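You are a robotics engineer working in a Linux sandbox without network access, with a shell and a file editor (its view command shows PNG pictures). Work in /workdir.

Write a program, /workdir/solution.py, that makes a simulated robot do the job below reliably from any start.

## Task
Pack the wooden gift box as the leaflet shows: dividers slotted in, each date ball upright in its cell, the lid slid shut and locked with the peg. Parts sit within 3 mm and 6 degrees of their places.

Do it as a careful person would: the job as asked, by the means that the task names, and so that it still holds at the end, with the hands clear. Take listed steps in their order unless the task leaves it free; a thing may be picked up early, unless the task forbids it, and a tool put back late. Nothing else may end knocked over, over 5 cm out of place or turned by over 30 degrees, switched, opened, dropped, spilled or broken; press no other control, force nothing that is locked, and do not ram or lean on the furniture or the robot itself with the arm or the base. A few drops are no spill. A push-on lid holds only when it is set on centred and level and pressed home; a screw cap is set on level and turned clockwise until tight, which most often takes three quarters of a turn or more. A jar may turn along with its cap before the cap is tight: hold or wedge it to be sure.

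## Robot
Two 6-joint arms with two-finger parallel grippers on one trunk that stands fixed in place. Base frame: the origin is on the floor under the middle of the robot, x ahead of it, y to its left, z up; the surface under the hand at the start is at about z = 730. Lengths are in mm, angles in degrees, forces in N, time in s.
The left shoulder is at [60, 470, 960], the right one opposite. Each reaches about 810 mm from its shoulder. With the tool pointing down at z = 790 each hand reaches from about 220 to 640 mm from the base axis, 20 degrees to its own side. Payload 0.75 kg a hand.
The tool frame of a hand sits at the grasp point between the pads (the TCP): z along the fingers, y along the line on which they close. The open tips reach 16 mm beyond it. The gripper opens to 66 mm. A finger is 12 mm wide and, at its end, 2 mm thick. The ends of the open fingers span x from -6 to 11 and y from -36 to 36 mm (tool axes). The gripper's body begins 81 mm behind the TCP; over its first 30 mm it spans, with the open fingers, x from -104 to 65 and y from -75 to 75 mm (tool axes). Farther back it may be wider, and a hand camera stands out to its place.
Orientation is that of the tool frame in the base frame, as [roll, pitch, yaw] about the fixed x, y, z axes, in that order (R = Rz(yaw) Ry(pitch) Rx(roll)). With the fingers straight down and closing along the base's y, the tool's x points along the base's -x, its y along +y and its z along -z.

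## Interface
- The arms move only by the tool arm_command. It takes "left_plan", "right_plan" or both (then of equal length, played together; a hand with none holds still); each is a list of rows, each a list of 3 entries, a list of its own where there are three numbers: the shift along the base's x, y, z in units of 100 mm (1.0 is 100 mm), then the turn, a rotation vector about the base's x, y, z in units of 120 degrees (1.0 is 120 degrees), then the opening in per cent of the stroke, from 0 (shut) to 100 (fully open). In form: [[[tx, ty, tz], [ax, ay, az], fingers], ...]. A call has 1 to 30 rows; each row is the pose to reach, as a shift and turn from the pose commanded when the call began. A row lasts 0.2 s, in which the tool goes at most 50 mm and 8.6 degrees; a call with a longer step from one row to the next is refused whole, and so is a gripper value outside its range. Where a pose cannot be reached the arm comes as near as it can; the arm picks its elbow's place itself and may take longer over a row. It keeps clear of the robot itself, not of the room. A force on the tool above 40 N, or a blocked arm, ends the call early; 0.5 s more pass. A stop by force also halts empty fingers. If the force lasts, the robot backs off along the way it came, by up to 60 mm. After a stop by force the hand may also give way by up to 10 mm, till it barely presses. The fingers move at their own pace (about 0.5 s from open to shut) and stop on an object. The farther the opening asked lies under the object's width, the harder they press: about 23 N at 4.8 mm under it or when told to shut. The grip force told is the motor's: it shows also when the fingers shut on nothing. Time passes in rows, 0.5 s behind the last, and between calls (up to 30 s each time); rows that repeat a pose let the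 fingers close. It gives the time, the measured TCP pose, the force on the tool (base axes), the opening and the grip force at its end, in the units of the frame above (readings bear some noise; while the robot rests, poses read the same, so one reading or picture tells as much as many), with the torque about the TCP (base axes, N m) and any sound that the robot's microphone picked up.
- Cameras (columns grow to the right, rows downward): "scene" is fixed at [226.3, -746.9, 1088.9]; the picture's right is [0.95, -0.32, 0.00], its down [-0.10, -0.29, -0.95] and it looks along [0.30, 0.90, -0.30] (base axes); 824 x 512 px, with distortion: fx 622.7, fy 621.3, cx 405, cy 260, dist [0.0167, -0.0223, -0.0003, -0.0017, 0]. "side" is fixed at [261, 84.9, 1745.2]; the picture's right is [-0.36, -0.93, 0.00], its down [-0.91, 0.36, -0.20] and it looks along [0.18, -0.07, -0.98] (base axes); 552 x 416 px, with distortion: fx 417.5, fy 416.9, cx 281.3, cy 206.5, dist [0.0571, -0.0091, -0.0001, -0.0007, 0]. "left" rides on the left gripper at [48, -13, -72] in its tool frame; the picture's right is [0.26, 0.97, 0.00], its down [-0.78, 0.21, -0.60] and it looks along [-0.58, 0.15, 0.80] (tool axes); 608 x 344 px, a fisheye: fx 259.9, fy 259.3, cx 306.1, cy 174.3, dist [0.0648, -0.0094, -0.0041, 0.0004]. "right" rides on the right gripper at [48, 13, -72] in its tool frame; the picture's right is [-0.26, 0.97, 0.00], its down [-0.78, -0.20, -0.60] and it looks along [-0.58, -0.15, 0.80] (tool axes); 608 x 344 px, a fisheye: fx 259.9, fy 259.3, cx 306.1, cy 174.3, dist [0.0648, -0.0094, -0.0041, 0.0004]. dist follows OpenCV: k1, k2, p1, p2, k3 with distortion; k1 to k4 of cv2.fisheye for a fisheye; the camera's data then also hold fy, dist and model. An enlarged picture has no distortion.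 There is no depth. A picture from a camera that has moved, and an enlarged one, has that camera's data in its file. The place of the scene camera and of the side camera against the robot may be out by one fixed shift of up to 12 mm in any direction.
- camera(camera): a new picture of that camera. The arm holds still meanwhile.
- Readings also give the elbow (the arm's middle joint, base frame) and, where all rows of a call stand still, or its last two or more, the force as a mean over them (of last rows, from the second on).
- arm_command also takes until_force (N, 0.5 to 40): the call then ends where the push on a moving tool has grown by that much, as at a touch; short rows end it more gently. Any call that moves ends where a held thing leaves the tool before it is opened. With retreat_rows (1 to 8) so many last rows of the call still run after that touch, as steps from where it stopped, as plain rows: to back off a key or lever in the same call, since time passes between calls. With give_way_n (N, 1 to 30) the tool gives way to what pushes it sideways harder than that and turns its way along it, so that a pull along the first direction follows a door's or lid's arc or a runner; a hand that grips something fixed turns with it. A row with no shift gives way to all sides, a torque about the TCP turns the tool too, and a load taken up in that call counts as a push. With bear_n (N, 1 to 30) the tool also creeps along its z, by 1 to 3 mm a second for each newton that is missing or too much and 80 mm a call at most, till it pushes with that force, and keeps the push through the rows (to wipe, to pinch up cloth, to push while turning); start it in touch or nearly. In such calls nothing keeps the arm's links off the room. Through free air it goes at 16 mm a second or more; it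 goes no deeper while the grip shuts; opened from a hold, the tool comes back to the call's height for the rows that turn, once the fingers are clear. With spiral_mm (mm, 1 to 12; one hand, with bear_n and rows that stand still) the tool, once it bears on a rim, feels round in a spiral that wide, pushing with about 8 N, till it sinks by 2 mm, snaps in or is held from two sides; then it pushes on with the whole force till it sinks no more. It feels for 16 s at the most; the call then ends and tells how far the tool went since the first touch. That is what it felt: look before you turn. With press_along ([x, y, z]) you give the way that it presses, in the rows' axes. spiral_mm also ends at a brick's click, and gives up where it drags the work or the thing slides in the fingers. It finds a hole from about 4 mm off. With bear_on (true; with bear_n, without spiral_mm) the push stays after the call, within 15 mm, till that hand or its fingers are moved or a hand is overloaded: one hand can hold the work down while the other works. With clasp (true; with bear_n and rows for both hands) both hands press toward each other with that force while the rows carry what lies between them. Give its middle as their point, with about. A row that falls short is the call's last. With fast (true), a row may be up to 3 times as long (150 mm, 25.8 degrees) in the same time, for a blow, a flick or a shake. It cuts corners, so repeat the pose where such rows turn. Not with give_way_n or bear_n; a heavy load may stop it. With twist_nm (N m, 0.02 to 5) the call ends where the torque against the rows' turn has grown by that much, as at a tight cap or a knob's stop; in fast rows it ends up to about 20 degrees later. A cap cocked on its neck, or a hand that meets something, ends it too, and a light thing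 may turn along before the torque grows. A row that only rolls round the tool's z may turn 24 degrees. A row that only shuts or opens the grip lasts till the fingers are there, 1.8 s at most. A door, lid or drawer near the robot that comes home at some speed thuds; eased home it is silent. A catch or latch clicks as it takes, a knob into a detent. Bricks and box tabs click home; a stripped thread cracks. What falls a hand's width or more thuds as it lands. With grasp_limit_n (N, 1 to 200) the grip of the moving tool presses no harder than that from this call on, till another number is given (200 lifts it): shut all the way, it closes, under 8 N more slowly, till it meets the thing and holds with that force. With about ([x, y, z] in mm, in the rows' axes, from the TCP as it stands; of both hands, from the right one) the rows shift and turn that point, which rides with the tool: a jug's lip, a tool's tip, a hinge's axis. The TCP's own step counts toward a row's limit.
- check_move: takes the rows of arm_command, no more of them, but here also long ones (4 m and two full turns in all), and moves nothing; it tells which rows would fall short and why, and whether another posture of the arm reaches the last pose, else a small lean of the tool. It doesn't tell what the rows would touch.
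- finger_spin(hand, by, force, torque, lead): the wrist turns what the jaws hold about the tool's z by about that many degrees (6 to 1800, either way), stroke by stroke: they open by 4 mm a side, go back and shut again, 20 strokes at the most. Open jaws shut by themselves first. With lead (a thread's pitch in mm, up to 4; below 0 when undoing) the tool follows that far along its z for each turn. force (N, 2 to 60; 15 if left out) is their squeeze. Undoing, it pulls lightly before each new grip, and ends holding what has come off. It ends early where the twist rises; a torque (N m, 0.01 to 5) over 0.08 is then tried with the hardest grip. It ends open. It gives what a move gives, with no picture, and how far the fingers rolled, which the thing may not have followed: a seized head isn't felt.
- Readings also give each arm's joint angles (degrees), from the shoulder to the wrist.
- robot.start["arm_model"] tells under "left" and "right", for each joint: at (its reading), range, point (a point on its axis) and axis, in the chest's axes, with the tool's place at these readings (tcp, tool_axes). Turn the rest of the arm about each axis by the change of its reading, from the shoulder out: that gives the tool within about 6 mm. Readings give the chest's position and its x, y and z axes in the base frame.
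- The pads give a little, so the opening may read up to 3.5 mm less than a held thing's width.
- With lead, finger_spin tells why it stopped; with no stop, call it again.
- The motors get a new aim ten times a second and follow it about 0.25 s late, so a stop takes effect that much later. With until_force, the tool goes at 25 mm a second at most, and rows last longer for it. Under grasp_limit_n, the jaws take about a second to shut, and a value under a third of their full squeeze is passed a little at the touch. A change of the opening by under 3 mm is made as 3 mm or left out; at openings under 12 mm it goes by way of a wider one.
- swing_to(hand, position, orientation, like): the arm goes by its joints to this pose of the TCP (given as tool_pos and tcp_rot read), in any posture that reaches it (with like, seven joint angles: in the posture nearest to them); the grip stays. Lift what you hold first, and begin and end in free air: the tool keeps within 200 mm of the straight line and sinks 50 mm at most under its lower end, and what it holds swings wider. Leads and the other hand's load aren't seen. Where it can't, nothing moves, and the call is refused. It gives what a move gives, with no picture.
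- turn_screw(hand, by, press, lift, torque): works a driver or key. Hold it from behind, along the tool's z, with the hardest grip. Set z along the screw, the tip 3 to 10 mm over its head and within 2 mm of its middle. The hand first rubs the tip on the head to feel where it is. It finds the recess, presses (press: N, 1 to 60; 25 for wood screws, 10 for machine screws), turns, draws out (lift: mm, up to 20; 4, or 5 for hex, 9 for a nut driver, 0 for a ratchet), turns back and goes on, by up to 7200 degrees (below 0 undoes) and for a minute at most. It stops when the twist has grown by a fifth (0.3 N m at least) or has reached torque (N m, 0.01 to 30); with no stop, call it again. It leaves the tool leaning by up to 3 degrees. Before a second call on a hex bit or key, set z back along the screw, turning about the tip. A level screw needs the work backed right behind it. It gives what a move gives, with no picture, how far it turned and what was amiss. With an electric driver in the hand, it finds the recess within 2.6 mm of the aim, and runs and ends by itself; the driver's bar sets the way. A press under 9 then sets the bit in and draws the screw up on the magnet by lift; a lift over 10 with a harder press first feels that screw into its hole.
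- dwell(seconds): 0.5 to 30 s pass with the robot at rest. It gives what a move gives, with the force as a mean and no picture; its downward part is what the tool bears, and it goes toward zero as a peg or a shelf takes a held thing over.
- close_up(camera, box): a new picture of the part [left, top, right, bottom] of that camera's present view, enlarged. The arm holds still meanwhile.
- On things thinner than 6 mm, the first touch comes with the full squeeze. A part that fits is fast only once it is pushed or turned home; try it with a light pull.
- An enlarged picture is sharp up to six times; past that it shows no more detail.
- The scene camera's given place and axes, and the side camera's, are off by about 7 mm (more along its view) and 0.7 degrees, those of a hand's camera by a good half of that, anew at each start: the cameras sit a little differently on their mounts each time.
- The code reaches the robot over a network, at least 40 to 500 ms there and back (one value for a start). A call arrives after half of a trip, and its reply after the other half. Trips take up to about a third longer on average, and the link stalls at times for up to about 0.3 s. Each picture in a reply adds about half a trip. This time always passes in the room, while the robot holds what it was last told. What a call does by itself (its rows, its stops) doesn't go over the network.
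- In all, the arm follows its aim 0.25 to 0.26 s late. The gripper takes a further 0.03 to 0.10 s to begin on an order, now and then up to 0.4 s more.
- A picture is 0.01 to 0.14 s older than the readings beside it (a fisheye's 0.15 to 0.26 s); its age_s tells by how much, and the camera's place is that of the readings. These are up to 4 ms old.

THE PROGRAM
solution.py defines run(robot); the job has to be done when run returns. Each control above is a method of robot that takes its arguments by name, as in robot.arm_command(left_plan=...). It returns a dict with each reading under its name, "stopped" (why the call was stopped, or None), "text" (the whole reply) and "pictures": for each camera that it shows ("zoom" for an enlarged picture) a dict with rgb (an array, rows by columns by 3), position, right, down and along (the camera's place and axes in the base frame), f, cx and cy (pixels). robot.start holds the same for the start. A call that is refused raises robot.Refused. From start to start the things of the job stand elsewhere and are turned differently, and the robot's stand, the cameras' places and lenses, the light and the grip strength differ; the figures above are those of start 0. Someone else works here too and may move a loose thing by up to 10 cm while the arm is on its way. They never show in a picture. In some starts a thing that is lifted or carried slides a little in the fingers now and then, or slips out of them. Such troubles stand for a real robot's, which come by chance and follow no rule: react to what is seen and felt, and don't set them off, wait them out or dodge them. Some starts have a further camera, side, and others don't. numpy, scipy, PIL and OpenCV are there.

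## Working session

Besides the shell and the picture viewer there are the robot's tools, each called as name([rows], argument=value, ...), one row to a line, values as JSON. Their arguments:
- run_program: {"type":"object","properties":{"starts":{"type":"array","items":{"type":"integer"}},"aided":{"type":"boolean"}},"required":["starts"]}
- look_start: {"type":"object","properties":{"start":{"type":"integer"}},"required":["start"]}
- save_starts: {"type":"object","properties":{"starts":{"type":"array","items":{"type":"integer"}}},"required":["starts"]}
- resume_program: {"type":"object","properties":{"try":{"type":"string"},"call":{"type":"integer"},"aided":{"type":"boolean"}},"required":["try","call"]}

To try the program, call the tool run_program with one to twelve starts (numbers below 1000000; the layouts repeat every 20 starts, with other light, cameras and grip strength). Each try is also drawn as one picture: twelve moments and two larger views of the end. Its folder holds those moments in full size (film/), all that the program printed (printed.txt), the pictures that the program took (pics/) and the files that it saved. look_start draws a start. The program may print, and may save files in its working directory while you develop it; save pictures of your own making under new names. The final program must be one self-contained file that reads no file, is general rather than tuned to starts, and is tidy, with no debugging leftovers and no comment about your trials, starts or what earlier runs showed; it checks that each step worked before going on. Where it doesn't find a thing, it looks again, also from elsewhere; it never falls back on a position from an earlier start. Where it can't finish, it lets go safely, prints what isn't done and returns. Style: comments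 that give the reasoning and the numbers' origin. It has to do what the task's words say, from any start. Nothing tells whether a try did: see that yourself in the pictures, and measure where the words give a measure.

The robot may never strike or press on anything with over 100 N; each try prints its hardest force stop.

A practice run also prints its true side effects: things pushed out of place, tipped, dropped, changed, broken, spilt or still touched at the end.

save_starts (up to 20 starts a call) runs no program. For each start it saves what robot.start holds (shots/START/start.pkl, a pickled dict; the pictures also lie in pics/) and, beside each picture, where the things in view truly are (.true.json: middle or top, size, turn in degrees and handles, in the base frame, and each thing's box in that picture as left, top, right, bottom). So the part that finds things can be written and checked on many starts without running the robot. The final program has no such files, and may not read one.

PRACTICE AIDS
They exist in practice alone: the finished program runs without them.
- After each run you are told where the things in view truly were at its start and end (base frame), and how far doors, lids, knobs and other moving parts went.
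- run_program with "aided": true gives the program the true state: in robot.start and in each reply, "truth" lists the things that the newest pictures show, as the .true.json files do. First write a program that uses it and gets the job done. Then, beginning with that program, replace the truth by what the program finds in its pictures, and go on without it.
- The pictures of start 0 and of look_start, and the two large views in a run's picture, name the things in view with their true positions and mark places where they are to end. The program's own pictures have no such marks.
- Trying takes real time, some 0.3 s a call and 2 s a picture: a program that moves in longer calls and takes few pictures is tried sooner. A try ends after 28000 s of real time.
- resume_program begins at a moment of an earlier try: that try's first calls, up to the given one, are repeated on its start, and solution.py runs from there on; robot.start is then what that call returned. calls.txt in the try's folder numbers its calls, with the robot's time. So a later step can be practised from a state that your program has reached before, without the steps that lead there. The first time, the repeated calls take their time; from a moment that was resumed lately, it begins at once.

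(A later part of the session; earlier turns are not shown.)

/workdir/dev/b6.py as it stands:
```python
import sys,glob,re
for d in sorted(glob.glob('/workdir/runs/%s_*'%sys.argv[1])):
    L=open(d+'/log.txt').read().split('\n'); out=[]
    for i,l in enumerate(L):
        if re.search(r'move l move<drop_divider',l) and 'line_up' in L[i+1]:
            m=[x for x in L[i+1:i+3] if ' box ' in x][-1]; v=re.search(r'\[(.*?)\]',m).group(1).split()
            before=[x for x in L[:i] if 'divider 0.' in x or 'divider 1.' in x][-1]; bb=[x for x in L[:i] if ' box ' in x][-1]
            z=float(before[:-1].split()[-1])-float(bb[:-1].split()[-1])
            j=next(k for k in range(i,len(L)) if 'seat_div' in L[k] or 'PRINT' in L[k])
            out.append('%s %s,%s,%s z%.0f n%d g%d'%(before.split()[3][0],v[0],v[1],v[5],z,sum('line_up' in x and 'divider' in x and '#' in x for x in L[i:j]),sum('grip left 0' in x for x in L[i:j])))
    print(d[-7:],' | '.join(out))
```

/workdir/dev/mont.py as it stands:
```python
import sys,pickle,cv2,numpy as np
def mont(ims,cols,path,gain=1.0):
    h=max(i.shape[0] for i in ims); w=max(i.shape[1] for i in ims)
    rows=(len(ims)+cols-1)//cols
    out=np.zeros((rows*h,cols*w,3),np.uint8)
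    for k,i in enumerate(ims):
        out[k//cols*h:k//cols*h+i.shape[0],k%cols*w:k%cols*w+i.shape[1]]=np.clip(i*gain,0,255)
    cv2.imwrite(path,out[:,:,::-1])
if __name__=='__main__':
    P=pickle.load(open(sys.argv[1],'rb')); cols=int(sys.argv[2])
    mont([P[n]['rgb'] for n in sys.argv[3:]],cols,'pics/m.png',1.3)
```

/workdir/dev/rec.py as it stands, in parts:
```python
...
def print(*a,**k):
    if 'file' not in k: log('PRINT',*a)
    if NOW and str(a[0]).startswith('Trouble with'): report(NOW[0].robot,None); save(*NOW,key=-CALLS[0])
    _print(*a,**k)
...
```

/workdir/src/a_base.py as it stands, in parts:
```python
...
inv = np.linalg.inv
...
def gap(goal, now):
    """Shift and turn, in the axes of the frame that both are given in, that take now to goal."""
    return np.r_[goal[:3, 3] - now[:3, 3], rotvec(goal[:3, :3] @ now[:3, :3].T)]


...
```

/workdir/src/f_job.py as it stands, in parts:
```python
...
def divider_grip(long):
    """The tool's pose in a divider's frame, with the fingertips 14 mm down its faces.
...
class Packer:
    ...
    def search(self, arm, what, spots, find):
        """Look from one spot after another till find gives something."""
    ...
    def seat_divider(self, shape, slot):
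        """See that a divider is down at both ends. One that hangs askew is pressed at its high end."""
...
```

```bash
cd /workdir && sed -n 55,98p runs/030_start33/log.txt | cut -c1-200; echo; sed -n 142,192p runs/030_start33/log.txt | cut -c1-200
```

```text
42 grip left 0 -> 2.3 27.0
43   move l move<rise [433.  299.4 816.2] by 50.0 miss [-0.  -0.  -0.4] F [ 3.4 -1.9 -3. ]
44 #26 take_divider<add_divider long_divider 0.92 61 [-0.   0.1 -0.   0.2 -0.2 -0.1] @ [432.9 302.  788.6]
45   move l move<rise [433.  299.4 835.8] by 20.0 miss [-0.3 -0.  -2.1] F [ 3.4 -1.9 -3.7]
46   move l move<drop_divider [403.   32.8 825. ] by 268.3 miss [ 1.   0.2 -1. ] F [ 6.6 -9.   0.2]
47 #27 measure<drop_divider box 0.73 446 [-0.2  0.5 -0.  -0.1  0.1 -0. ] @ [376.8  35.2 730. ]
47 #28 measure<drop_divider long_divider 0.93 67 [ 0.   0.1  0.3  0.  -0.2  0. ] @ [403.   35.4 797.1]
48   move l move<settle [403.3  33.3 820.9] by 3.2 miss [ 0.4  0.9 -1.8] F [  8.5 -13.   -0.6]
49   move l move<drop_divider [403.3  33.2 791.9] by 27.2 miss [1.1 1.3 2. ] F [-1.   1.9  1.3]
50   move l move<settle [403.3  33.2 789.9] by 4.4 miss [ 0.2  0.3 -1.2] F [  8.2 -10.   -1. ]
51 #29 measure<drop_divider box 0.71 172 [-0.2 -0.1  0.1 -0.2 -0.1  0.1] @ [376.6  35.1 730.1]
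51 #30 measure<drop_divider box 0.71 171 [-0.2 -0.1  0.  -0.2 -0.1  0.1] @ [376.6  35.1 730. ]
51 #31 measure<drop_divider long_divider 0.94 68 [ 0.1  0.   0.1  0.  -0.1 -0. ] @ [402.4  35.7 761.7]
52   move l move<drop_divider [403.5  33.5 788.6] by 0.0 miss [-1.4  0.1 -1.2] F [ 4.5 -4.4 -1.1]
53 #32 measure<line_up box 0.75 197 [-0.3  0.6  0.2 -0.2 -0.9 -0.1] @ [376.3  35.7 730.2]
53 #33 measure<line_up long_divider 0.94 68 [-0.   0.1  0.   0.  -0.  -0. ] @ [402.1  35.9 760.5]
54   move l move<settle [401.8  33.7 790.5] by 3.1 miss [-2.8  0.6 -4.6] F [ 10.1 -14.2  -3.8]
55 #34 measure<line_up box 0.74 189 [ 0.2  0.5  0.1 -0.1 -0.3  0.3] @ [376.5  36.2 730.1]
55 #35 measure<line_up long_divider 0.93 67 [ 0.   0.1  0.1  0.  -0.1 -0.1] @ [399.3  36.8 759. ]
56   move l move<settle [402.6  34.6 790.2] by 5.6 miss [-3.3  0.1 -2.4] F [ 4.1 -7.4 -2.8]
57 #36 measure<line_up box 0.72 200 [ 0.4  0.2  0.2 -0.1 -0.2  0. ] @ [376.9  36.4 730.2]
57 #37 measure<line_up box 0.72 200 [ 0.4  0.2  0.2 -0.1 -0.1  0. ] @ [377.   36.4 730.2]
57 #38 measure<line_up long_divider 0.94 67 [-0.   0.1  0.1  0.1 -0.1 -0. ] @ [399.5  37.  761. ]
58   move l move<settle [403.2  34.7 790.1] by 4.5 miss [-1.3  0.1  0.8] F [-2.3  2.4 -1.2]
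59 #39 measure<line_up box 0.77 222 [-0.8  0.3  0.2 -0.1 -0.9 -0.1] @ [376.2  36.7 730.2]
59 #40 measure<line_up long_divider 0.93 67 [-0.1  0.1  0.1  0.1 -0.1 -0.1] @ [402.1  37.1 764. ]
60 grip left 12 -> 12.2 0.0
61 grip left 0 -> 1.7 27.3
62 #41 measure<drop_divider box 0.70 205 [ 0.2 -0.2  0.1 -0.  -0.2  0.1] @ [376.3  36.6 730.1]
62 #42 measure<drop_divider box 0.70 204 [ 0.2 -0.2  0.1 -0.  -0.2  0.1] @ [376.3  36.6 730.1]
62 #43 measure<drop_divider long_divider 0.03 2 [-0.8  0.1 -0.3 -0.  -0.1  0. ] @ [403.   36.4 764. ]
62 #44 measure<drop_divider long_divider 0.94 66 [ 1.8  2.5 -0.4  0.7  0.6  0.1] @ [400.5  38.9 763.8]
63 #45 measure<line_up box 0.74 211 [-0.2  0.   0.1 -0.2 -0.6 -0. ] @ [376.1  36.6 730.1]
63 #46 measure<line_up long_divider 0.94 66 [ 0.1  0.   0.   0.   0.  -0. ] @ [400.5  39.  763.9]
64   move l settle<line_up [404.1  34.6 791.3] by 1.3 miss [-0.8  0.2  0.2] F [-0.5 -0.2 -0.3]
65 #47 measure<line_up box 0.76 215 [-0.   0.1  0.1 -0.3 -0.7 -0.1] @ [376.   36.7 730.1]
65 #48 measure<line_up long_divider 0.88 63 [ 0.2  0.5  0.4  0.5 -0.3  0. ] @ [400.8  39.2 764.5]
66   move l settle<line_up [404.2  34.8 791.5] by 1.0 miss [-0.8 -0.   0.3] F [-3.7  3.6 -0.3]
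67 #49 measure<line_up box 0.80 225 [-0.2  0.2  0.  -0.4 -0.8 -0.1] @ [375.8  36.9 730. ]
67 #50 measure<line_up long_divider 0.79 56 [ 0.1  0.3  0.3  0.3 -0.1  0.2] @ [400.8  39.5 765.1]
68 STOP arm_command stopped in row 3 (left hand): the held thing left the tool; the commanded pose is now the measured one
69   move l move<drop_divider [404.9  35.6 791. ] by 0.0 miss [ 0.1 -1.1 -0.7] F [-0.2  2.   1.3]
69 PRINT Trouble with a long divider: the left arm was stopped: stopped in row 3 (left hand): the held thing left the tool; the commanded pose is now the measured one.
70 TRUTHS [('wooden gift box', [380.0, 36.0, 757.0], -90.0, 0), ('long divider', [407.0, 299.0, 752.0], -92.0, 0), ('short divider', [343.0, 300.0, 752.0], -92.0, 0), ('long divider', [407.0, 33.0, 74

93 grip left 0 -> 2.3 26.7
94   move l move<rise [401.4 299.1 816.3] by 50.0 miss [ 1.3 -0.4  0.5] F [ 7.  -4.2 -0.8]
95 #82 take_divider<add_divider long_divider 0.91 59 [-0.  -1.1  0.2  0.5 -0.2  0.1] @ [402.8 301.9 789.9]
96   move l move<rise [402.8 298.8 836.8] by 20.0 miss [-1.7  1.2 -0.8] F [-3.8  1.9 -2.7]
97   move l move<drop_divider [402.4  33.8 824.2] by 266.5 miss [-1.  -0.4 -1.1] F [-3.7  4.6  0.6]
98 #83 measure<drop_divider box 0.72 447 [ 0.4  0.1 -0.2 -0.2  0.   0. ] @ [376.4  36.3 729.8]
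98 #84 measure<drop_divider long_divider 0.66 46 [ 0.2  0.1  0.2  0.  -0.1  0. ] @ [400.   36.5 796.4]
98 #85 measure<drop_divider long_divider 0.67 47 [ 0.3  0.2  0.6 -0.  -0.1  0. ] @ [399.9  36.5 796.8]
99   move l settle<drop_divider [402.9  33.9 823. ] by 1.6 miss [ 1.7 -0.6  1.3] F [ 5.4 -7.6  2. ]
100   move l move<settle [402.9  33.9 820.5] by 4.3 miss [ 0.2 -0.5 -1.8] F [-2.9  2.3 -1.5]
101   move l move<drop_divider [402.9  33.8 791.5] by 27.2 miss [-0.4  1.  -4.3] F [ 8.1 -9.9 -2. ]
102   move l move<settle [402.9  33.8 789.5] by 2.5 miss [-0.7  0.5 -1.2] F [ 5.3 -7.4 -1.4]
103   move l settle<drop_divider [402.9  33.8 788.4] by 0.8 miss [-0.4  0.3  0.2] F [ 0.9 -1.7 -1.1]
104 #86 measure<drop_divider box 0.71 168 [ 0.1  0.2 -0.1 -0.2 -0.2  0. ] @ [376.5  36.6 729.9]
104 #87 measure<drop_divider box 0.71 168 [ 0.1  0.2 -0.1 -0.2 -0.2  0. ] @ [376.6  36.6 729.9]
104 #88 measure<drop_divider long_divider 0.76 53 [-0.1  0.   0.1  0.   0.  -0. ] @ [401.1  36.8 761.9]
105   move l move<drop_divider [402.5  34.1 788.5] by 0.0 miss [-0.3  0.3  0.5] F [-3.1  5.4 -1.9]
106 #89 measure<line_up box 0.86 233 [-1.   0.4  0.5 -0.1 -1.4  0. ] @ [375.5  36.9 730.5]
106 #90 measure<line_up long_divider 0.91 64 [-0.   0.   0.1  0.1  0.  -0. ] @ [402.1  37.4 762.5]
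107   move l move<settle [400.5  34.3 790.7] by 2.3 miss [ 0.6  0.4 -1.4] F [ 0.   0.2 -3.2]
108 #91 measure<line_up box 0.74 196 [ 0.5  0.1  0.4 -0.1 -1.   0. ] @ [376.1  37.1 730.4]
108 #92 measure<line_up long_divider 0.91 64 [-0.   0.   0.1  0.  -0.  -0. ] @ [401.9  37.7 762.7]
109 grip left 12 -> 12.2 0.1
110 grip left 0 -> 1.9 27.4
111 #93 measure<drop_divider box 0.76 206 [ 0.1 -0.1  0.3 -0.1 -1.2  0. ] @ [376.1  37.  730.3]
111 #94 measure<drop_divider long_divider 0.95 69 [-0.2  0.  -3.1 -0.2  0.1 -0.1] @ [402.2  37.4 759.9]
112 #95 measure<line_up box 0.77 210 [ 0.2  0.   0.1 -0.3 -1.  -0.1] @ [376.3  37.  730.1]
112 #96 measure<line_up long_divider 0.96 70 [-0.  0. -0. -0. -0. -0.] @ [402.2  37.4 759.9]
113   move l move<settle [401.8  34.5 793.4] by 3.7 miss [-1.1  0.1  0.8] F [ 2.5 -4.2 -1.4]
114 #97 measure<line_up box 0.74 237 [ 0.  -0.2  0.3  0.  -0.5  0.1] @ [376.4  36.8 730.3]
114 #98 measure<line_up long_divider 0.89 65 [-0. -0. -0. -0.  0. -0.] @ [401.1  37.5 764.4]
115   move l settle<line_up [402.4  34.5 794.3] by 1.7 miss [ 0.9  0.4 -0.6] F [ 2.7 -5.3 -3.3]
116 #99 measure<line_up box 0.84 252 [-0.3  0.4  0.4 -0.2 -1.2 -0.1] @ [376.1  37.2 730.4]
116 #100 measure<line_up long_divider 0.54 39 [ 0.  0.  0.  0. -0. -0.] @ [403.8  37.7 763.8]
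116 #101 measure<line_up long_divider 0.54 39 [ 0.   0.1  0.1  0.   0.  -0.1] @ [403.8  37.7 764. ]
117   move l settle<line_up [401.3  34.7 793.6] by 2.0 miss [-0.6  0.4 -0.9] F [ 4.  -5.5 -3.3]
118 #102 measure<line_up box 0.76 231 [-0.1  0.2  0.3 -0.1 -0.9  0.1] @ [376.   37.4 730.3]
118 #103 measure<line_up long_divider 0.95 69 [ 0.   0.   0.   0.  -0.1 -0.1] @ [401.3  38.1 763. ]
119   move l settle<line_up [401.5  35.1 792.7] by 0.8 miss [-0.9 -0.   0.2] F [  7.1 -11.3  -2.4]
120 #104 measure<line_up box 0.73 220 [ 0.1 -0.   0.3 -0.1 -0.8 -0. ] @ [376.1  37.4 730.3]
120 #105 measure<line_up long_divider 0.93 68 [ 0.   0.   0.  -0.  -0.1 -0.1] @ [401.2  38.1 763.1]
121   move l settle<line_up [401.7  35.2 792.9] by 1.2 miss [ 0.   0.1 -0.2] F [  8.9 -12.2  -1.8]
122 #106 measure<line_up box 0.81 237 [-0.4 -0.   0.3 -0.2 -1.3 -0. ] @ [375.7  37.4 730.3]
122 #107 measure<line_up long_divider 0.72 52 [ 0.1  0.1  0.1  0.1 -0.1 -0.1] @ [402.2  38.  763. ]
123   move l settle<line_up [400.8  35.1 792.8] by 1.0 miss [-0.5  0.3 -1.2] F [ 11.1 -15.4  -2.7]
124 #108 measure<line_up box 0.70 203 [ 0.5  0.1  0.1 -0.1 -0.7  0. ] @ [376.2  37.5 730.1]
124 #109 measure<line_up box 0.70 204 [ 0.5  0.1  0.1 -0.1 -0.7  0. ] @ [376.2  37.5 730.1]
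124 #110 measure<line_up long_divider 0.75 55 [ 0.  -0.  -0.  -0.  -0.  -0.1] @ [401.   38.2 761.7]
125   move l move<settle [401.9  35.3 793.3] by 2.4 miss [-0.5  0.5  2.7] F [ 3.8 -5.6 -0.1]
126   move l move<drop_divider [401.4  35.8 796. ] by 0.0 miss [ 0.7  1.  -0.1] F [ 4.3 -4.9 -1.1]
126 PRINT Trouble with a long divider: the divider doesn't line up with its slots.
```

```bash
cd /workdir && grep -n "STEP\|PRINT\|STOP" runs/030_start36/log.txt | cut -c1-200 | head -30; python3 dev/b6.py 030 | tail -50
```

```text
1:0 STEP 0 finding the box t=0
21:20 STEP 1 fetching the box t=36
36:32 STEP 2 a long divider t=60
85:66 STEP 3 a long divider t=110
137:99 STEP 4 a short divider t=156
179:122 PRINT Trouble with a short divider: the divider doesn't line up with its slots.
233:165 PRINT Trouble with a short divider: the divider doesn't line up with its slots.
280:205 PRINT Trouble with a short divider: the divider doesn't line up with its slots.
316:239 PRINT Trouble with a short divider: the divider doesn't line up with its slots.
347:267 PRINT Trouble with a short divider: the divider doesn't line up with its slots.
349:268 PRINT Not done from 4 a short divider
start33 l -0.3,0.6,-0.1 z32 n7 g1 | l -1.,0.4,0. z32 n10 g1 | l 0.,0.,0. z33 n8 g0 | l -0.,0.2,0.1 z33 n5 g0 | l 0.3,-0.1,0.1 z32 n2 g0
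start34 l 0.5,0.5,-0.1 z34 n4 g1 | l 0.5,0.1,-0.1 z34 n5 g1 | s -0.2,0.3,0.2 z33 n1 g1 | s -0.2,0.2,-0.1 z34 n1 g1
start35 l -0.,0.6,0.1 z32 n7 g1 | l 0.2,0.1,-0.1 z32 n1 g1 | s 0.1,0.3,0.1 z34 n1 g1 | s 0.1,0.4,-0.1 z33 n3 g1
start36 l 0.5,0.3,0. z33 n1 g1 | l -0.1,-0.1,-0.1 z34 n3 g1 | s 3.1,-3.3,-8.9 z33 n2 g0 | s 7.1,-3.8,-9.7 z32 n1 g0 | s 5.7,-3.3,-10.5 z34 n1 g0 | s 6.3,-3.9,-10.2 z31 n1 g0 | s 4.2,-2.7,-5.8 z33 n2 g0
start37 l 0.6,0.3,0. z34 n3 g1 | l -0.1,0.1,0. z33 n1 g1 | s -0.2,0.2,0.2 z34 n3 g1 | s 0.3,0.1,-0.1 z34 n2 g1
start38 l 0.2,0.4,0. z34 n1 g1 | l 0.2,-0.1,-0. z34 n1 g1 | s -1.3,0.4,0.3 z33 n1 g1 | s 0.2,0.2,-0.1 z33 n2 g1
start39 l 0.5,0.4,-0.1 z33 n1 g1 | l 0.3,0.1,-0.1 z32 n4 g1 | s -0.3,0.3,0.1 z32 n3 g1 | s -0.,0.,-0.1 z34 n7 g1
start40 l 0.6,0.3,0.1 z33 n1 g1 | l 0.4,-0.3,0. z34 n3 g1 | s -0.4,1.2,0.1 z33 n4 g1 | s -0.1,0.4,0.1 z32 n1 g1
start41 l 0.2,0.1,0. z34 n2 g1 | l -0.2,0.3,0.1 z32 n1 g1 | s 0.3,-0.,0.1 z33 n1 g1 | s 0.1,0.,-0. z34 n2 g1
start42 l 0.4,0.2,0.1 z32 n4 g1 | l -0.2,-0.1,-0.2 z33 n1 g1 | s -0.2,0.2,0.2 z33 n2 g1 | s 0.,0.3,-0.1 z34 n2 g1
start43 l -5.5,-0.4,-7.1 z32 n0 g0 | l 0.5,0.1,-0.1 z34 n1 g1 | l 0.4,-0.,0. z33 n1 g1 | s 2.3,-1.8,-5.4 z30 n5 g1 | s 0.5,0.1,-0.4 z33 n3 g1
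start44 l 0.3,0.4,0. z33 n2 g1 | l 0.2,0.2,0. z32 n7 g2 | s 2.1,-2.5,-4.7 z31 n4 g1 | s -6.6,-0.6,-9.6 z33 n0 g0 | s 3.1,-0.6,-1.1 z34 n2 g1
```

```bash
cd /workdir && sed -n 137,234p runs/030_start36/log.txt | cut -c1-170
```

```text
99 STEP 4 a short divider t=156
100   move l move<search [370. 330. 910.] by 238.7 miss [0.2 0.  2.7] F [ 3.4 -1.4 -0.4]
101 #66 fit_divider<find_dividers short_divider 0.98 124 [-0.  -0.9  0.2 -0.3  0.  -1. ] @ [374.9 313.  740.2]
101 #67 fit_divider<find_dividers short_divider 1.00 126 [ 0.1 -0.2 -1.1 -0.3 -0.1 -0. ] @ [375.1 312.1 739.1]
101 #68 fit_divider<find_dividers short_divider 0.96 121 [-0.   0.5  0.3  0.3  0.   1. ] @ [342.5 312.  740.3]
101 #69 fit_divider<find_dividers short_divider 1.00 127 [-0.6  0.2 -1.5  0.3 -0.1 -0. ] @ [342.4 310.4 738.8]
101 #70 fit_divider<find_dividers short_divider 0.00 0 [ 0.  0.  0. -0.  0. -0.] @ [280. 150. 740.]
101 #71 fit_divider<find_dividers short_divider 0.00 0 [-0.  0.  0. -0.  0.  0.] @ [285.6 176.4 740. ]
101 #72 fit_divider<find_dividers short_divider 0.26 58 [-0.   1.6 -0.1 -0.   0.   1. ] @ [475.4 324.9 739.9]
101 #73 fit_divider<find_dividers short_divider 0.32 70 [2.2 0.3 0.7 0.  0.  0. ] @ [475.3 321.1 740.6]
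101 #74 fit_divider<find_dividers short_divider 0.25 44 [-0.   2.9  0.2 -0.  -0.   0.4] @ [225.1 324.  740.2]
101 #75 fit_divider<find_dividers long_divider 0.26 46 [ 0.  0.  0. -0.  0. -0.] @ [224.8 364.  740.2]
102   move l move<find [339.5 365.3 865. ] by 66.8 miss [ 0.8 -0.9  3.8] F [ 1.8 -1.  -0.5]
103 #76 fit_divider<find short_divider 1.00 134 [ 0.  -0.8 -0.6 -0.8 -0.   0. ] @ [343.2 310.4 738.2]
103 #77 fit_divider<find short_divider 1.00 135 [-0.7 -0.3  0.  -0.7  0.  -0. ] @ [343.5 310.7 738.3]
104   move l move<take [341.9 340.7 811. ] by 62.5 miss [-0.2  0.9 -0. ] F [-2.1  0.7 -0.3]
105 #78 take<take_divider short_divider 0.98 184 [ 0.2  0.7 -1.4  0.  -0.  -0. ] @ [342.8 310.9 738.6]
106   move l move<take [341.2 340.8 764.6] by 46.4 miss [ 0.2 -0.1  0.9] F [-6.2  2.1  0.6]
107 #79 take<take_divider short_divider 0.92 133 [-0.3  0.2  0.2  0.1  0.  -0. ] @ [342.6 310.6 738.8]
108 grip left 0 -> 2.2 26.6
109   move l move<rise [341.7 340.6 815.6] by 50.0 miss [-0.9  0.1 -0.9] F [-1.5  0.7 -2.5]
110 #80 take_divider<add_divider short_divider 0.75 41 [ 0.   1.4 -0.2  0.1 -0.5 -1.3] @ [340.4 310.7 787.8]
111   move l move<rise [340.8 340.7 834.7] by 20.0 miss [ 0.5 -0.1  0.1] F [ 1.6 -0.9 -1.5]
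112   move l move<drop_divider [346.   4. 825.] by 336.8 miss [-1.3 -0.6 -3.9] F [ 2.9 -6.3 -1.4]
113 #81 measure<drop_divider box 0.71 877 [-0.1 -0.6 -0.6 -0.1 -0.3 -0.2] @ [376.   31.8 729.4]
113 #82 measure<drop_divider box 0.71 879 [-0.1 -0.6 -0.6 -0.1 -0.3 -0.2] @ [376.   31.8 729.4]
113 #83 measure<drop_divider short_divider 0.88 45 [-0.  -0.5 -2.  -0.2  1.5 -0.2] @ [372.3  15.7 792.5]
114   move l settle<drop_divider [346.1   3.  821.1] by 1.5 miss [ 0.7 -0.3 -0.5] F [-0.8  1.4  0.3]
115   move l move<drop_divider [346.3   3.  793.6] by 27.0 miss [-2.1  0.3  0.4] F [-2.6  4.5  0.8]
116   move l move<settle [346.3   3.  791.6] by 3.2 miss [-1.7 -0.2 -1. ] F [-4.7  8.6  0.8]
117   move l settle<drop_divider [346.3   3.  790.6] by 1.7 miss [ 0.4 -1.1  0.4] F [ 2.2 -2.4  0.2]
118   move l settle<drop_divider [346.3   3.  791. ] by 1.2 miss [-0.4 -0.4 -0.1] F [-2.6  3.8 -0.3]
119 #84 measure<drop_divider box 0.61 709 [-0.2  0.2 -0.8 -0.  -0.3 -0.1] @ [375.8  32.  729.2]
119 #85 measure<drop_divider box 0.61 711 [-0.2  0.2 -0.8 -0.  -0.3 -0.1] @ [375.8  32.  729.2]
119 #86 measure<drop_divider short_divider 0.63 33 [-0.9  0.4 -0.2 -0.1  0.2  0.4] @ [374.   14.6 761.6]
119 #87 measure<drop_divider short_divider 0.93 52 [ 0.  -0.6  0.2  0.   0.9  1.4] @ [372.8  15.2 762. ]
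120   move l move<drop_divider [345.9   2.6 791. ] by 0.0 miss [0.3 2.  0.3] F [-2.5  3.6  2.3]
121 #88 measure<line_up box 0.12 106 [-2.3  2.1 -3.4  0.1  0.2 -1.1] @ [373.5  34.1 726.6]
121 #89 measure<line_up box 0.72 677 [ 3.1 -3.3 -1.4 -0.2  0.1 -8.9] @ [379.   28.7 728.6]
121 #90 measure<line_up short_divider 0.65 35 [-0.4  0.  -0.1 -0.1  0.2  0.2] @ [376.    4.9 761.9]
121 #91 measure<line_up short_divider 0.91 51 [ 1.  -1.  -0.3 -0.6  1.   1. ] @ [374.5   5.8 761.8]
122   move l move<drop_divider [346.2   4.6 791.3] by 0.0 miss [-0.2 -0.4 -0.4] F [ 1.6 -3.1  0.4]
122 PRINT Trouble with a short divider: the divider doesn't line up with its slots.
123 TRUTHS [('wooden gift box', [385.0, 30.0, 757.0], -99.0, 0), ('long divider', [358.0, 32.0, 748.0], -100.0, 0), ('short divider', [379.0, 17.0, 771.0], 27.0, 4), ('lo
124   move l move<rise [346.    4.2 865. ] by 74.1 miss [-1.4  2.  -9.6] F [ 5.4 -8.1 -3.7]
125 grip right 66.0 -> 65.9 0.1
128   move r move<search [400. -82. 910.] by 180.6 miss [-1.4  1.1  0.6] F [1.  1.9 0. ]
129 #92 find<search box 0.77 1516 [ 1.1  0.9  1.4  0.1 -0.  -0.2] @ [380.2  29.4 730. ]
130   move r move<drag_box [295.3  45.6 830.4] by 182.0 miss [ 0.6  0.2 -1.9] F [ 3.8 10.2  0.4]
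131 #93 drag_box<fetch_box box 0.78 1071 [ 0.5  1.6  0.1 -0.2 -0.3 -0.2] @ [380.9  30.9 730.1]
132   move r move<drag_box [295.7  47.6 784.9] by 43.7 miss [ 1.5 -0.9 -0.2] F [-1.1 -3.1 -0.7]
133   move r settle<drag_box [295.7  47.6 784.7] by 1.8 miss [ 0.4  1.  -0. ] F [ 1.   3.9 -0.7]
134 grip right 0 -> 8.8 26.0
135   move r move<drag_box [287.5  28.3 784.6] by 22.0 miss [ 1.6 -0.2 -0.5] F [4.8 7.9 0.2]
136 grip right 26 -> 25.8 0.1
137   move r move<rise [289.1  27.9 844. ] by 60.0 miss [-0.8 -1.1 -6. ] F [ 5.9 11.3 -2.8]
138   move r move<drag_box [ 378. -102.  890.] by 165.3 miss [ 0.7 -1.4  1.6] F [ 1.2  0.5 -2.8]
139 #94 drag_box<fetch_box box 0.78 1534 [-2.9 -6.9 -0.4  0.   0.2 -1.5] @ [375.1  21.1 729.6]
140 grip right 66.0 -> 65.8 0.2
143   move l move<drop_divider [347.3  -7.  828.1] by 379.2 miss [0.8 0.  1.3] F [ 4.2 -8.8  0.1]
144 #95 measure<drop_divider box 0.68 1058 [-1.2 -0.6 -1.4 -0.5  0.1 -0.1] @ [373.9  20.6 728.6]
144 #96 measure<drop_divider box 0.68 1059 [-1.2 -0.6 -1.4 -0.5  0.1 -0.1] @ [373.9  20.6 728.6]
144 #97 measure<drop_divider short_divider 0.89 47 [ 0.4 -0.1 -0.5 -0.1 -0.9 -0.3] @ [372.8   3.8 798.5]
145   move l move<settle [345.7  -6.8 823.3] by 6.6 miss [ 0.4  2.2 -6.2] F [ 3.2 -3.9 -4.2]
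146   move l move<settle [345.7  -6.8 823.3] by 6.6 miss [-0.9  0.4 -1.9] F [ 2.2 -3.9 -3.2]
147   move l move<drop_divider [345.7  -7.1 794.3] by 27.1 miss [1.  0.  1.4] F [  6.5 -10.5  -1.7]
148   move l move<settle [345.7  -7.1 792.3] by 3.5 miss [-0.5 -0.7  3.3] F [-4.4  4.7  1.1]
149   move l move<settle [345.7  -7.1 792.3] by 3.4 miss [1.6 0.5 1.1] F [ 5.9 -8.5 -1.7]
150   move l settle<drop_divider [345.7  -7.1 793.4] by 1.6 miss [-1.6  0.  -0.3] F [-4.8  7.2 -1.8]
151 #98 measure<drop_divider box 0.64 744 [-0.2  0.7 -0.7 -0.5  0.1 -0.2] @ [373.7  21.3 729.3]
151 #99 measure<drop_divider box 0.66 773 [-0.2  0.7 -0.8 -0.5  0.1 -0.1] @ [373.7  21.3 729.2]
151 #100 measure<drop_divider short_divider 0.89 50 [ 0.   0.  -0.1 -0.1  0.  -0.1] @ [369.3   3.7 762.4]
152   move l settle<drop_divider [345.5  -6.3 793.1] by 1.6 miss [-0.9 -0.4 -0.9] F [  7.6 -12.   -1.1]
153   move l settle<drop_divider [345.5  -6.3 792.2] by 1.0 miss [-1.2 -0.4 -0.5] F [-0.3 -1.  -1.3]
154 #101 measure<drop_divider box 0.67 765 [-0.3 -0.3 -0.9 -0.7  0.1 -0. ] @ [373.4  21.  729.1]
154 #102 measure<drop_divider box 0.67 766 [-0.3 -0.3 -0.9 -0.7  0.1 -0. ] @ [373.4  21.  729.1]
154 #103 measure<drop_divider short_divider 0.91 52 [ 0.4  0.  -0.1 -0.1  0.  -0.1] @ [369.1   3.7 761. ]
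155   move l settle<drop_divider [345.6  -6.4 791.8] by 1.4 miss [-1.3 -0.4 -0.9] F [  6.7 -12.8  -0.4]
156   move l move<settle [345.6  -6.4 793.1] by 2.6 miss [-1.2  0.3 -1.9] F [  7.3 -13.4  -2. ]
157 #104 measure<drop_divider box 0.65 753 [ 0.3  0.2 -1.1 -0.5 -0.2  0. ] @ [373.7  21.2 728.9]
157 #105 measure<drop_divider box 0.65 753 [ 0.3  0.2 -1.1 -0.5 -0.2  0. ] @ [373.7  21.2 728.9]
157 #106 measure<drop_divider short_divider 0.91 50 [-0.   0.2  0.2  0.3 -0.2  0.1] @ [369.6   4.1 760.6]
158   move l settle<drop_divider [345.   -6.3 791.1] by 0.6 miss [-1.6  0.1  0.3] F [ 1.1 -1.3 -1.4]
159   move l settle<drop_divider [345.   -6.3 791.4] by 1.6 miss [-0.9  0.2 -0. ] F [  5.6 -10.3  -1.4]
160 #107 measure<drop_divider box 0.68 776 [-0.3  0.3 -1.1 -0.7  0.1 -0. ] @ [373.4  21.5 728.9]
160 #108 measure<drop_divider box 0.68 780 [-0.3  0.3 -1.1 -0.7  0.1 -0. ] @ [373.4  21.5 728.9]
160 #109 measure<drop_divider short_divider 0.88 51 [-0.   0.2  0.2  0.2 -0.1  0. ] @ [369.7   4.4 761.2]
161   move l settle<drop_divider [345.2  -5.8 791.4] by 1.1 miss [-0.1  0.2  0.4] F [-1.4  1.2 -0.9]
162 #110 measure<drop_divider box 0.66 769 [ 0.2  0.3 -0.5 -0.4  0.1 -0.1] @ [373.7  21.8 729.5]
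162 #111 measure<drop_divider box 0.66 769 [ 0.2  0.3 -0.5 -0.4  0.1 -0.1] @ [373.7  21.8 729.5]
162 #112 measure<drop_divider short_divider 0.89 51 [-0.   0.2  0.2  0.2 -0.1  0. ] @ [370.3   4.8 761.3]
163   move l move<drop_divider [345.   -5.6 791.8] by 0.0 miss [ 2.   1.9 -0.3] F [ 1.1 -6.6 -1.8]
164 #113 measure<line_up box 0.12 118 [ 0.6 -2.6 -0.5  0.5  0.5 -0.9] @ [374.2  19.3 729.5]
164 #114 measure<line_up box 0.70 671 [ 7.1 -3.8 -1.4 -0.  -0.  -9.7] @ [380.7  17.8 728.6]
164 #115 measure<line_up short_divider 0.82 46 [-0.2  0.2 -0.1 -0.1  0.2  0.3] @ [374.6  -4.8 760.8]
165   move l move<drop_divider [347.   -3.7 791.5] by 0.0 miss [-0.3 -0.5 -0.1] F [ 5.8 -9.8 -1.3]
165 PRINT Trouble with a short divider: the divider doesn't line up with its slots.
166 TRUTHS [('wooden gift box', [387.0, 19.0, 757.0], -102.0, 0), ('long divider', [360.0, 22.0, 748.0], -102.0, 0), ('short divider', [380.0, 6.0, 771.0], 23.0, 3), ('lo
```

```bash
cd /workdir && cat dev/v.py dev/lib.py && python3 dev/v.py 520 3 030_start36 83 87 91
```

```text
from lib import *
w=int(sys.argv[1]); ims=[]
for n in sys.argv[3:]:
    if 'start' in n: R=Run(n); tag=n; continue
    v=R[int(n)]; im=show(v,w=w); cv2.putText(im,tag[9:]+'#'+n+' %.2f'%v.share,(4,14),0,.5,(255,255,255)); ims.append(im)
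mont(ims,int(sys.argv[2]),'/workdir/pics/m.png'); print('drawn')
import glob,pickle,sys,time,json,os,hashlib
sys.path.insert(0,'/workdir/dev')
for f in sorted(glob.glob('/workdir/src/[a-y]_*.py')): exec(compile(open(f).read(),f,'exec'))
from mont import mont
np.set_printoptions(precision=2,suppress=True,linewidth=200)
def pic(path):
    d=json.load(open(path.replace('.png','.json'))); d['rgb']=cv2.imread(path)[:,:,::-1].copy(); return View(d)
def unpack(p):
    cls=globals()[p[0]]; s=cls.__new__(cls); s.__dict__.update(p[1]); return s
class Run:
    def __init__(s,name):
        s.dir=sorted(glob.glob(f"/workdir/runs/{name}*"))[0]; s.fits=pickle.load(open(s.dir+'/out.pkl','rb'))['fits']
        idx=s.dir+'/index.json'
        if not os.path.exists(idx): json.dump({hashlib.md5(np.ascontiguousarray(cv2.imread(f)[:,:,::-1])).hexdigest():f for f in glob.glob(s.dir+'/pics/*.png')},open(idx,'w'))
        s.index=json.load(open(idx))
    def __getitem__(s,k):
        d=s.fits[k]; v=pic(s.index[d['md5']]); v.pose=d['pose']; v.hands=[(unpack(a),p) for a,p in d['hands']]
        v.shape=unpack(d['shape']); v.others=[(unpack(a),p) for a,p in d['others']]; v.prior=d['prior']; v.fitted=d['fit']; v.doubt=d['doubt']; v.by=d['by']; v.share=d['share']; v.call=d['call']
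        return v
def show(v,items=None,w=400,gain=1.2,crop=None):
    im=np.clip(v.rgb*gain,0,255).astype(np.uint8); x0=y0=0
    if crop: x0,y0,x1,y1=[int(c*n) for c,n in zip(crop,(v.width,v.height)*2)]; im=im[y0:y1,x0:x1]
    scale=w/im.shape[1]; im=np.ascontiguousarray(cv2.resize(im,None,fx=scale,fy=scale,interpolation=cv2.INTER_CUBIC if scale>1 else cv2.INTER_AREA))
    b=inv(v.pose); oth=[(s,b@p) for s,p in getattr(v,'others',[])+v.hands]
    for shape,T in ([(v.shape,v.fitted)] if items is None else items):
        P,px,n,st=shape.edges(v,b@T,oth)
        if not len(P): continue
        off,found=edge_offsets(v,px,n,st,2)
        for u,ok in zip((px-[x0,y0]+.5)*scale-.5,found&(abs(off)<1)):
            if 0<=u[0]<im.shape[1]-1 and 0<=u[1]<im.shape[0]-1: im[int(round(u[1])),int(round(u[0]))]=(0,255,255) if ok else (255,0,255)
    return im
def fitw(im,w): return cv2.resize(im,(w,int(im.shape[0]*w/im.shape[1])),interpolation=cv2.INTER_AREA)
def snaps(name):
    R=Run(name); out=[]
    for d in pickle.load(open(R.dir+'/snaps.pkl','rb')):
        v=pic(R.index[d['md5']]); v.pose=d['pose']; v.tool=d['tool']; v.hands=[(hand_shape(d['opening']),d['tool'])]; v.truth=d['truth']; v.tag=d['tag']; out.append(v)
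    return out
def rehand(v):
    h,T=v.hands[0]
    if len(h.low)==16: v.hands=[(hand_shape(2*(1-h.high[0,1])),T)]
    return v
def dots(v,items=None,w=600,gain=1.3):
    im=np.ascontiguousarray(cv2.resize(np.clip(v.rgb*gain,0,255).astype(np.uint8),(w,w*v.height//v.width))); b=inv(v.pose)
    for shape,T in ([(v.shape,v.fitted)] if items is None else items):
        P,px,n,st=shape.edges(v,b@T,[(s,b@p) for s,p in getattr(v,'others',[])+v.hands])
        if not len(P): continue
        off,found=edge_offsets(v,px,n,st,2)
        for u,ok in zip((px+.5)*w/v.width-.5,found&(abs(off)<1)): cv2.circle(im,tuple(int(round(c)) for c in u),1,(0,255,255) if ok else (255,0,255),-1)
    return im
drawn
```

View /workdir/pics/m.png

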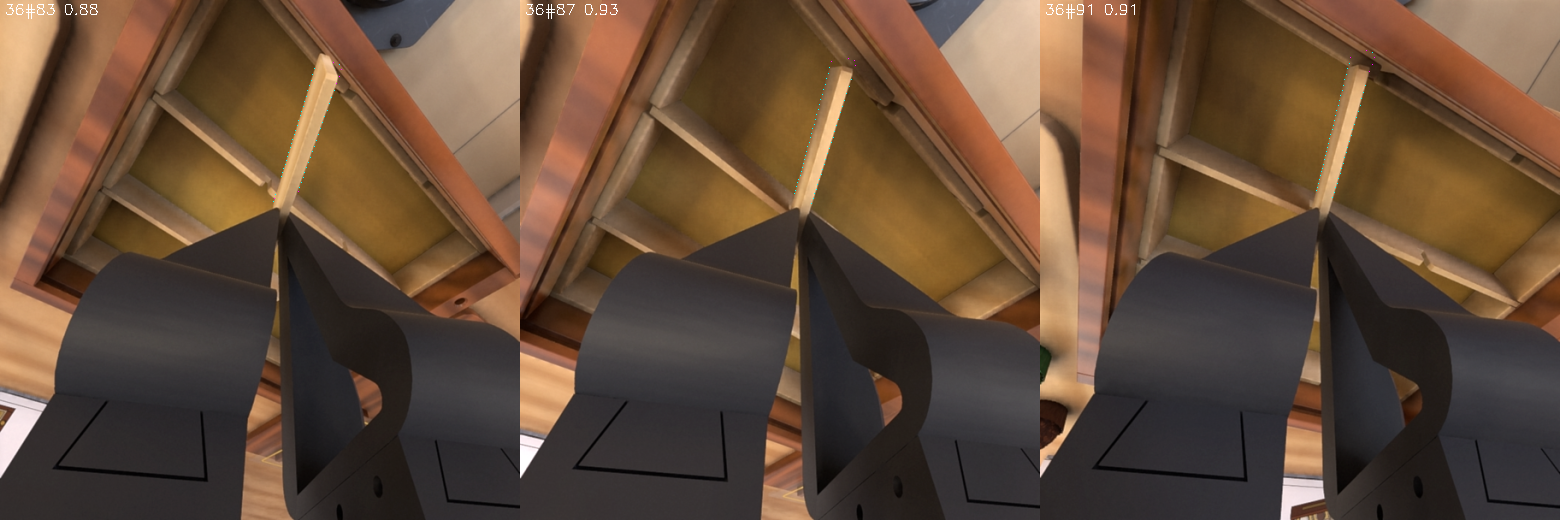

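```bash
cd /workdir && cat > dev/g1.py <<'E'
from lib import *
for d in sorted(glob.glob('/workdir/runs/030*')):
    F=pickle.load(open(d+'/out.pkl','rb'))['fits']; out={}
    for f in F:
        if 'divider' in f['shape'][1].get('name','') and f['by'].startswith('measure') and f['share']>.85:
            H=inv(f['hands'][0][1])@f['fit']; long='long' in f['shape'][1]['name']
            e=gap(H@divider_grip(long),np.eye(4)); e=gap(inv(inv(divider_grip(long)))@H,np.eye(4))
            out.setdefault(long,[]).append(e)
    print(d[-7:],*[('L' if k else 'S',np.median(v,0).round(1).tolist()) for k,v in out.items()])
E
cd dev && python3 g1.py; grep -c "seat_divider.*" ../runs/030*/log.txt | head -3; grep -h "move.*seat_divider" ../runs/0{24,28,30}*/log.txt | wc -l; grep -h "move.*settle<seat_divider\|#.*seat_divider.*divider " ../runs/0{24,28,30}*/log.txt | awk '{print $4}' | sort | uniq -c
```

```text
start33 ('L', [0.1, -0.1, -0.9, 0.1, -0.3, -0.1])
start34 ('L', [0.5, -0.2, -0.9, -0.2, -0.9, 0.0]) ('S', [0.2, -0.2, -0.4, 0.1, -0.4, 0.1])
start35 ('L', [-1.1, -0.1, -0.7, -0.2, -0.4, 0.1]) ('S', [0.0, -0.0, 0.2, 0.1, -0.4, 0.1])
start36 ('L', [-0.6, -0.1, -0.2, -0.2, -0.7, -0.1]) ('S', [1.4, 0.1, -3.6, -0.4, 2.1, 0.5])
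start37 ('L', [-0.0, -0.2, -0.8, 0.1, -1.0, -0.1]) ('S', [0.5, -0.0, 0.9, 0.3, -0.6, -0.0])
start38 ('L', [0.8, -0.0, 0.5, 0.0, -0.8, -0.0]) ('S', [0.6, 0.1, 0.4, 0.3, -0.7, -0.0])
start39 ('L', [-0.1, -0.2, -0.5, 0.0, -0.7, -0.0]) ('S', [-1.2, -0.1, 0.3, -0.1, -0.4, -0.0])
start40 ('L', [-1.3, -0.2, -0.8, -0.0, -0.8, -0.0]) ('S', [0.3, -0.1, 0.5, 0.3, -0.2, -0.0])
start41 ('L', [0.2, -0.2, -0.7, -0.0, -0.9, -0.1]) ('S', [0.5, -0.1, 0.7, 0.0, -0.6, -0.0])
start42 ('L', [-0.0, -0.1, -1.9, -0.3, -0.7, 0.0]) ('S', [0.5, -0.1, 1.5, -0.2, -0.9, 0.1])
start43 ('L', [-1.2, 0.2, -0.8, -0.6, -0.5, -0.0]) ('S', [-0.4, 0.0, 0.1, -0.0, -0.2, 0.1])
start44 ('L', [-0.8, -0.1, -1.9, -0.2, -0.4, -0.1]) ('S', [-1.4, 0.1, 0.2, -0.0, -0.6, -0.1])
../runs/030_start33/log.txt:0
../runs/030_start34/log.txt:13
../runs/030_start35/log.txt:13
182
    173 box
     70 long_divider
     11 settle<seat_divider
     73 short_divider
```

```bash
cd /workdir && for f in runs/0{24,28,29,30}*/log.txt; do grep "#.*seat_divider.*divider " $f | awk -v f=${f:5:11} '{print f, $0}' | python3 -c "
import sys,re
for l in sys.stdin:
    v=[float(x) for x in re.search(r'\[(.*?)\]',l).group(1).split()]
    if v[2]+abs(v[4])*1.48>2.3: print(l[:130].strip())
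"; done
```

```text
024_start14 163 #111 seat_divider<add_divider short_divider 0.81 125 [-0.3  0.1  5.  -0.3 -3.8  0.1] @ [374.8  60.6 740.4]
028_start23 136 #95 seat_divider<add_divider short_divider 0.86 95 [-0.4  0.1  7.  -0.4 -3.4  0. ] @ [380.1   3.  744.7]
028_start24 97 #68 seat_divider<add_divider long_divider 0.97 195 [ 0.2  0.2  7.4 -0.6  3.4  0.1] @ [351.7  31.4 744.1]
028_start25 411 #290 seat_divider<add_divider short_divider 0.76 96 [ 2.6  0.2 15.2 -1.  10.1 -0.2] @ [373.6  -2.1 752.4]
028_start25 419 #293 seat_divider<add_divider short_divider 0.92 116 [ 1.5 -0.3 15.3 -2.   8.1  0.1] @ [376.3  -4.  752.4]
028_start25 427 #296 seat_divider<add_divider short_divider 0.94 118 [ 1.6 -0.3 15.2 -1.8  8.1  0.1] @ [380.7  -9.4 752.3]
028_start25 435 #300 seat_divider<add_divider short_divider 0.95 116 [ 1.6 -0.4 15.  -1.7  8.2  0.1] @ [385.  -16.1 752.5]
028_start25 444 #304 seat_divider<add_divider short_divider 0.92 116 [ 1.6 -0.3 14.9 -1.9  8.3  0.1] @ [389.1 -21.5 752.4]
028_start26 89 #60 seat_divider<add_divider long_divider 0.96 177 [ 0.2  0.2  6.9 -0.3  3.5  0.2] @ [351.1  32.5 742.3]
028_start29 184 #127 seat_divider<add_divider short_divider 0.80 132 [ 0.2 -0.3  6.4 -0.1  3.2 -0. ] @ [375.9  61.8 742.1]
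028_start30 187 #128 seat_divider<add_divider short_divider 0.88 142 [ 0.3 -0.   5.7  0.7  3.2 -0.2] @ [374.3  60.8 741.8]
030_start40 72 #42 seat_divider<add_divider long_divider 0.95 242 [-0.   0.7 14.4 -1.5  3.7  0.1] @ [404.4  32.5 750. ]
030_start40 144 #108 seat_divider<add_divider short_divider 0.75 88 [ 0.2 -0.1  5.3  1.1  3.8 -0.1] @ [378.7   2.7 741.1]
030_start41 63 #36 seat_divider<add_divider long_divider 0.95 241 [-0.3  0.5  6.  -0.6  3.6  0.2] @ [401.1  31.1 741.6]
030_start44 274 #200 seat_divider<add_divider short_divider 0.82 150 [ 0.3 -1.1 18.7 -2.1  3.6  0.4] @ [388.2  57.  755.7]
```

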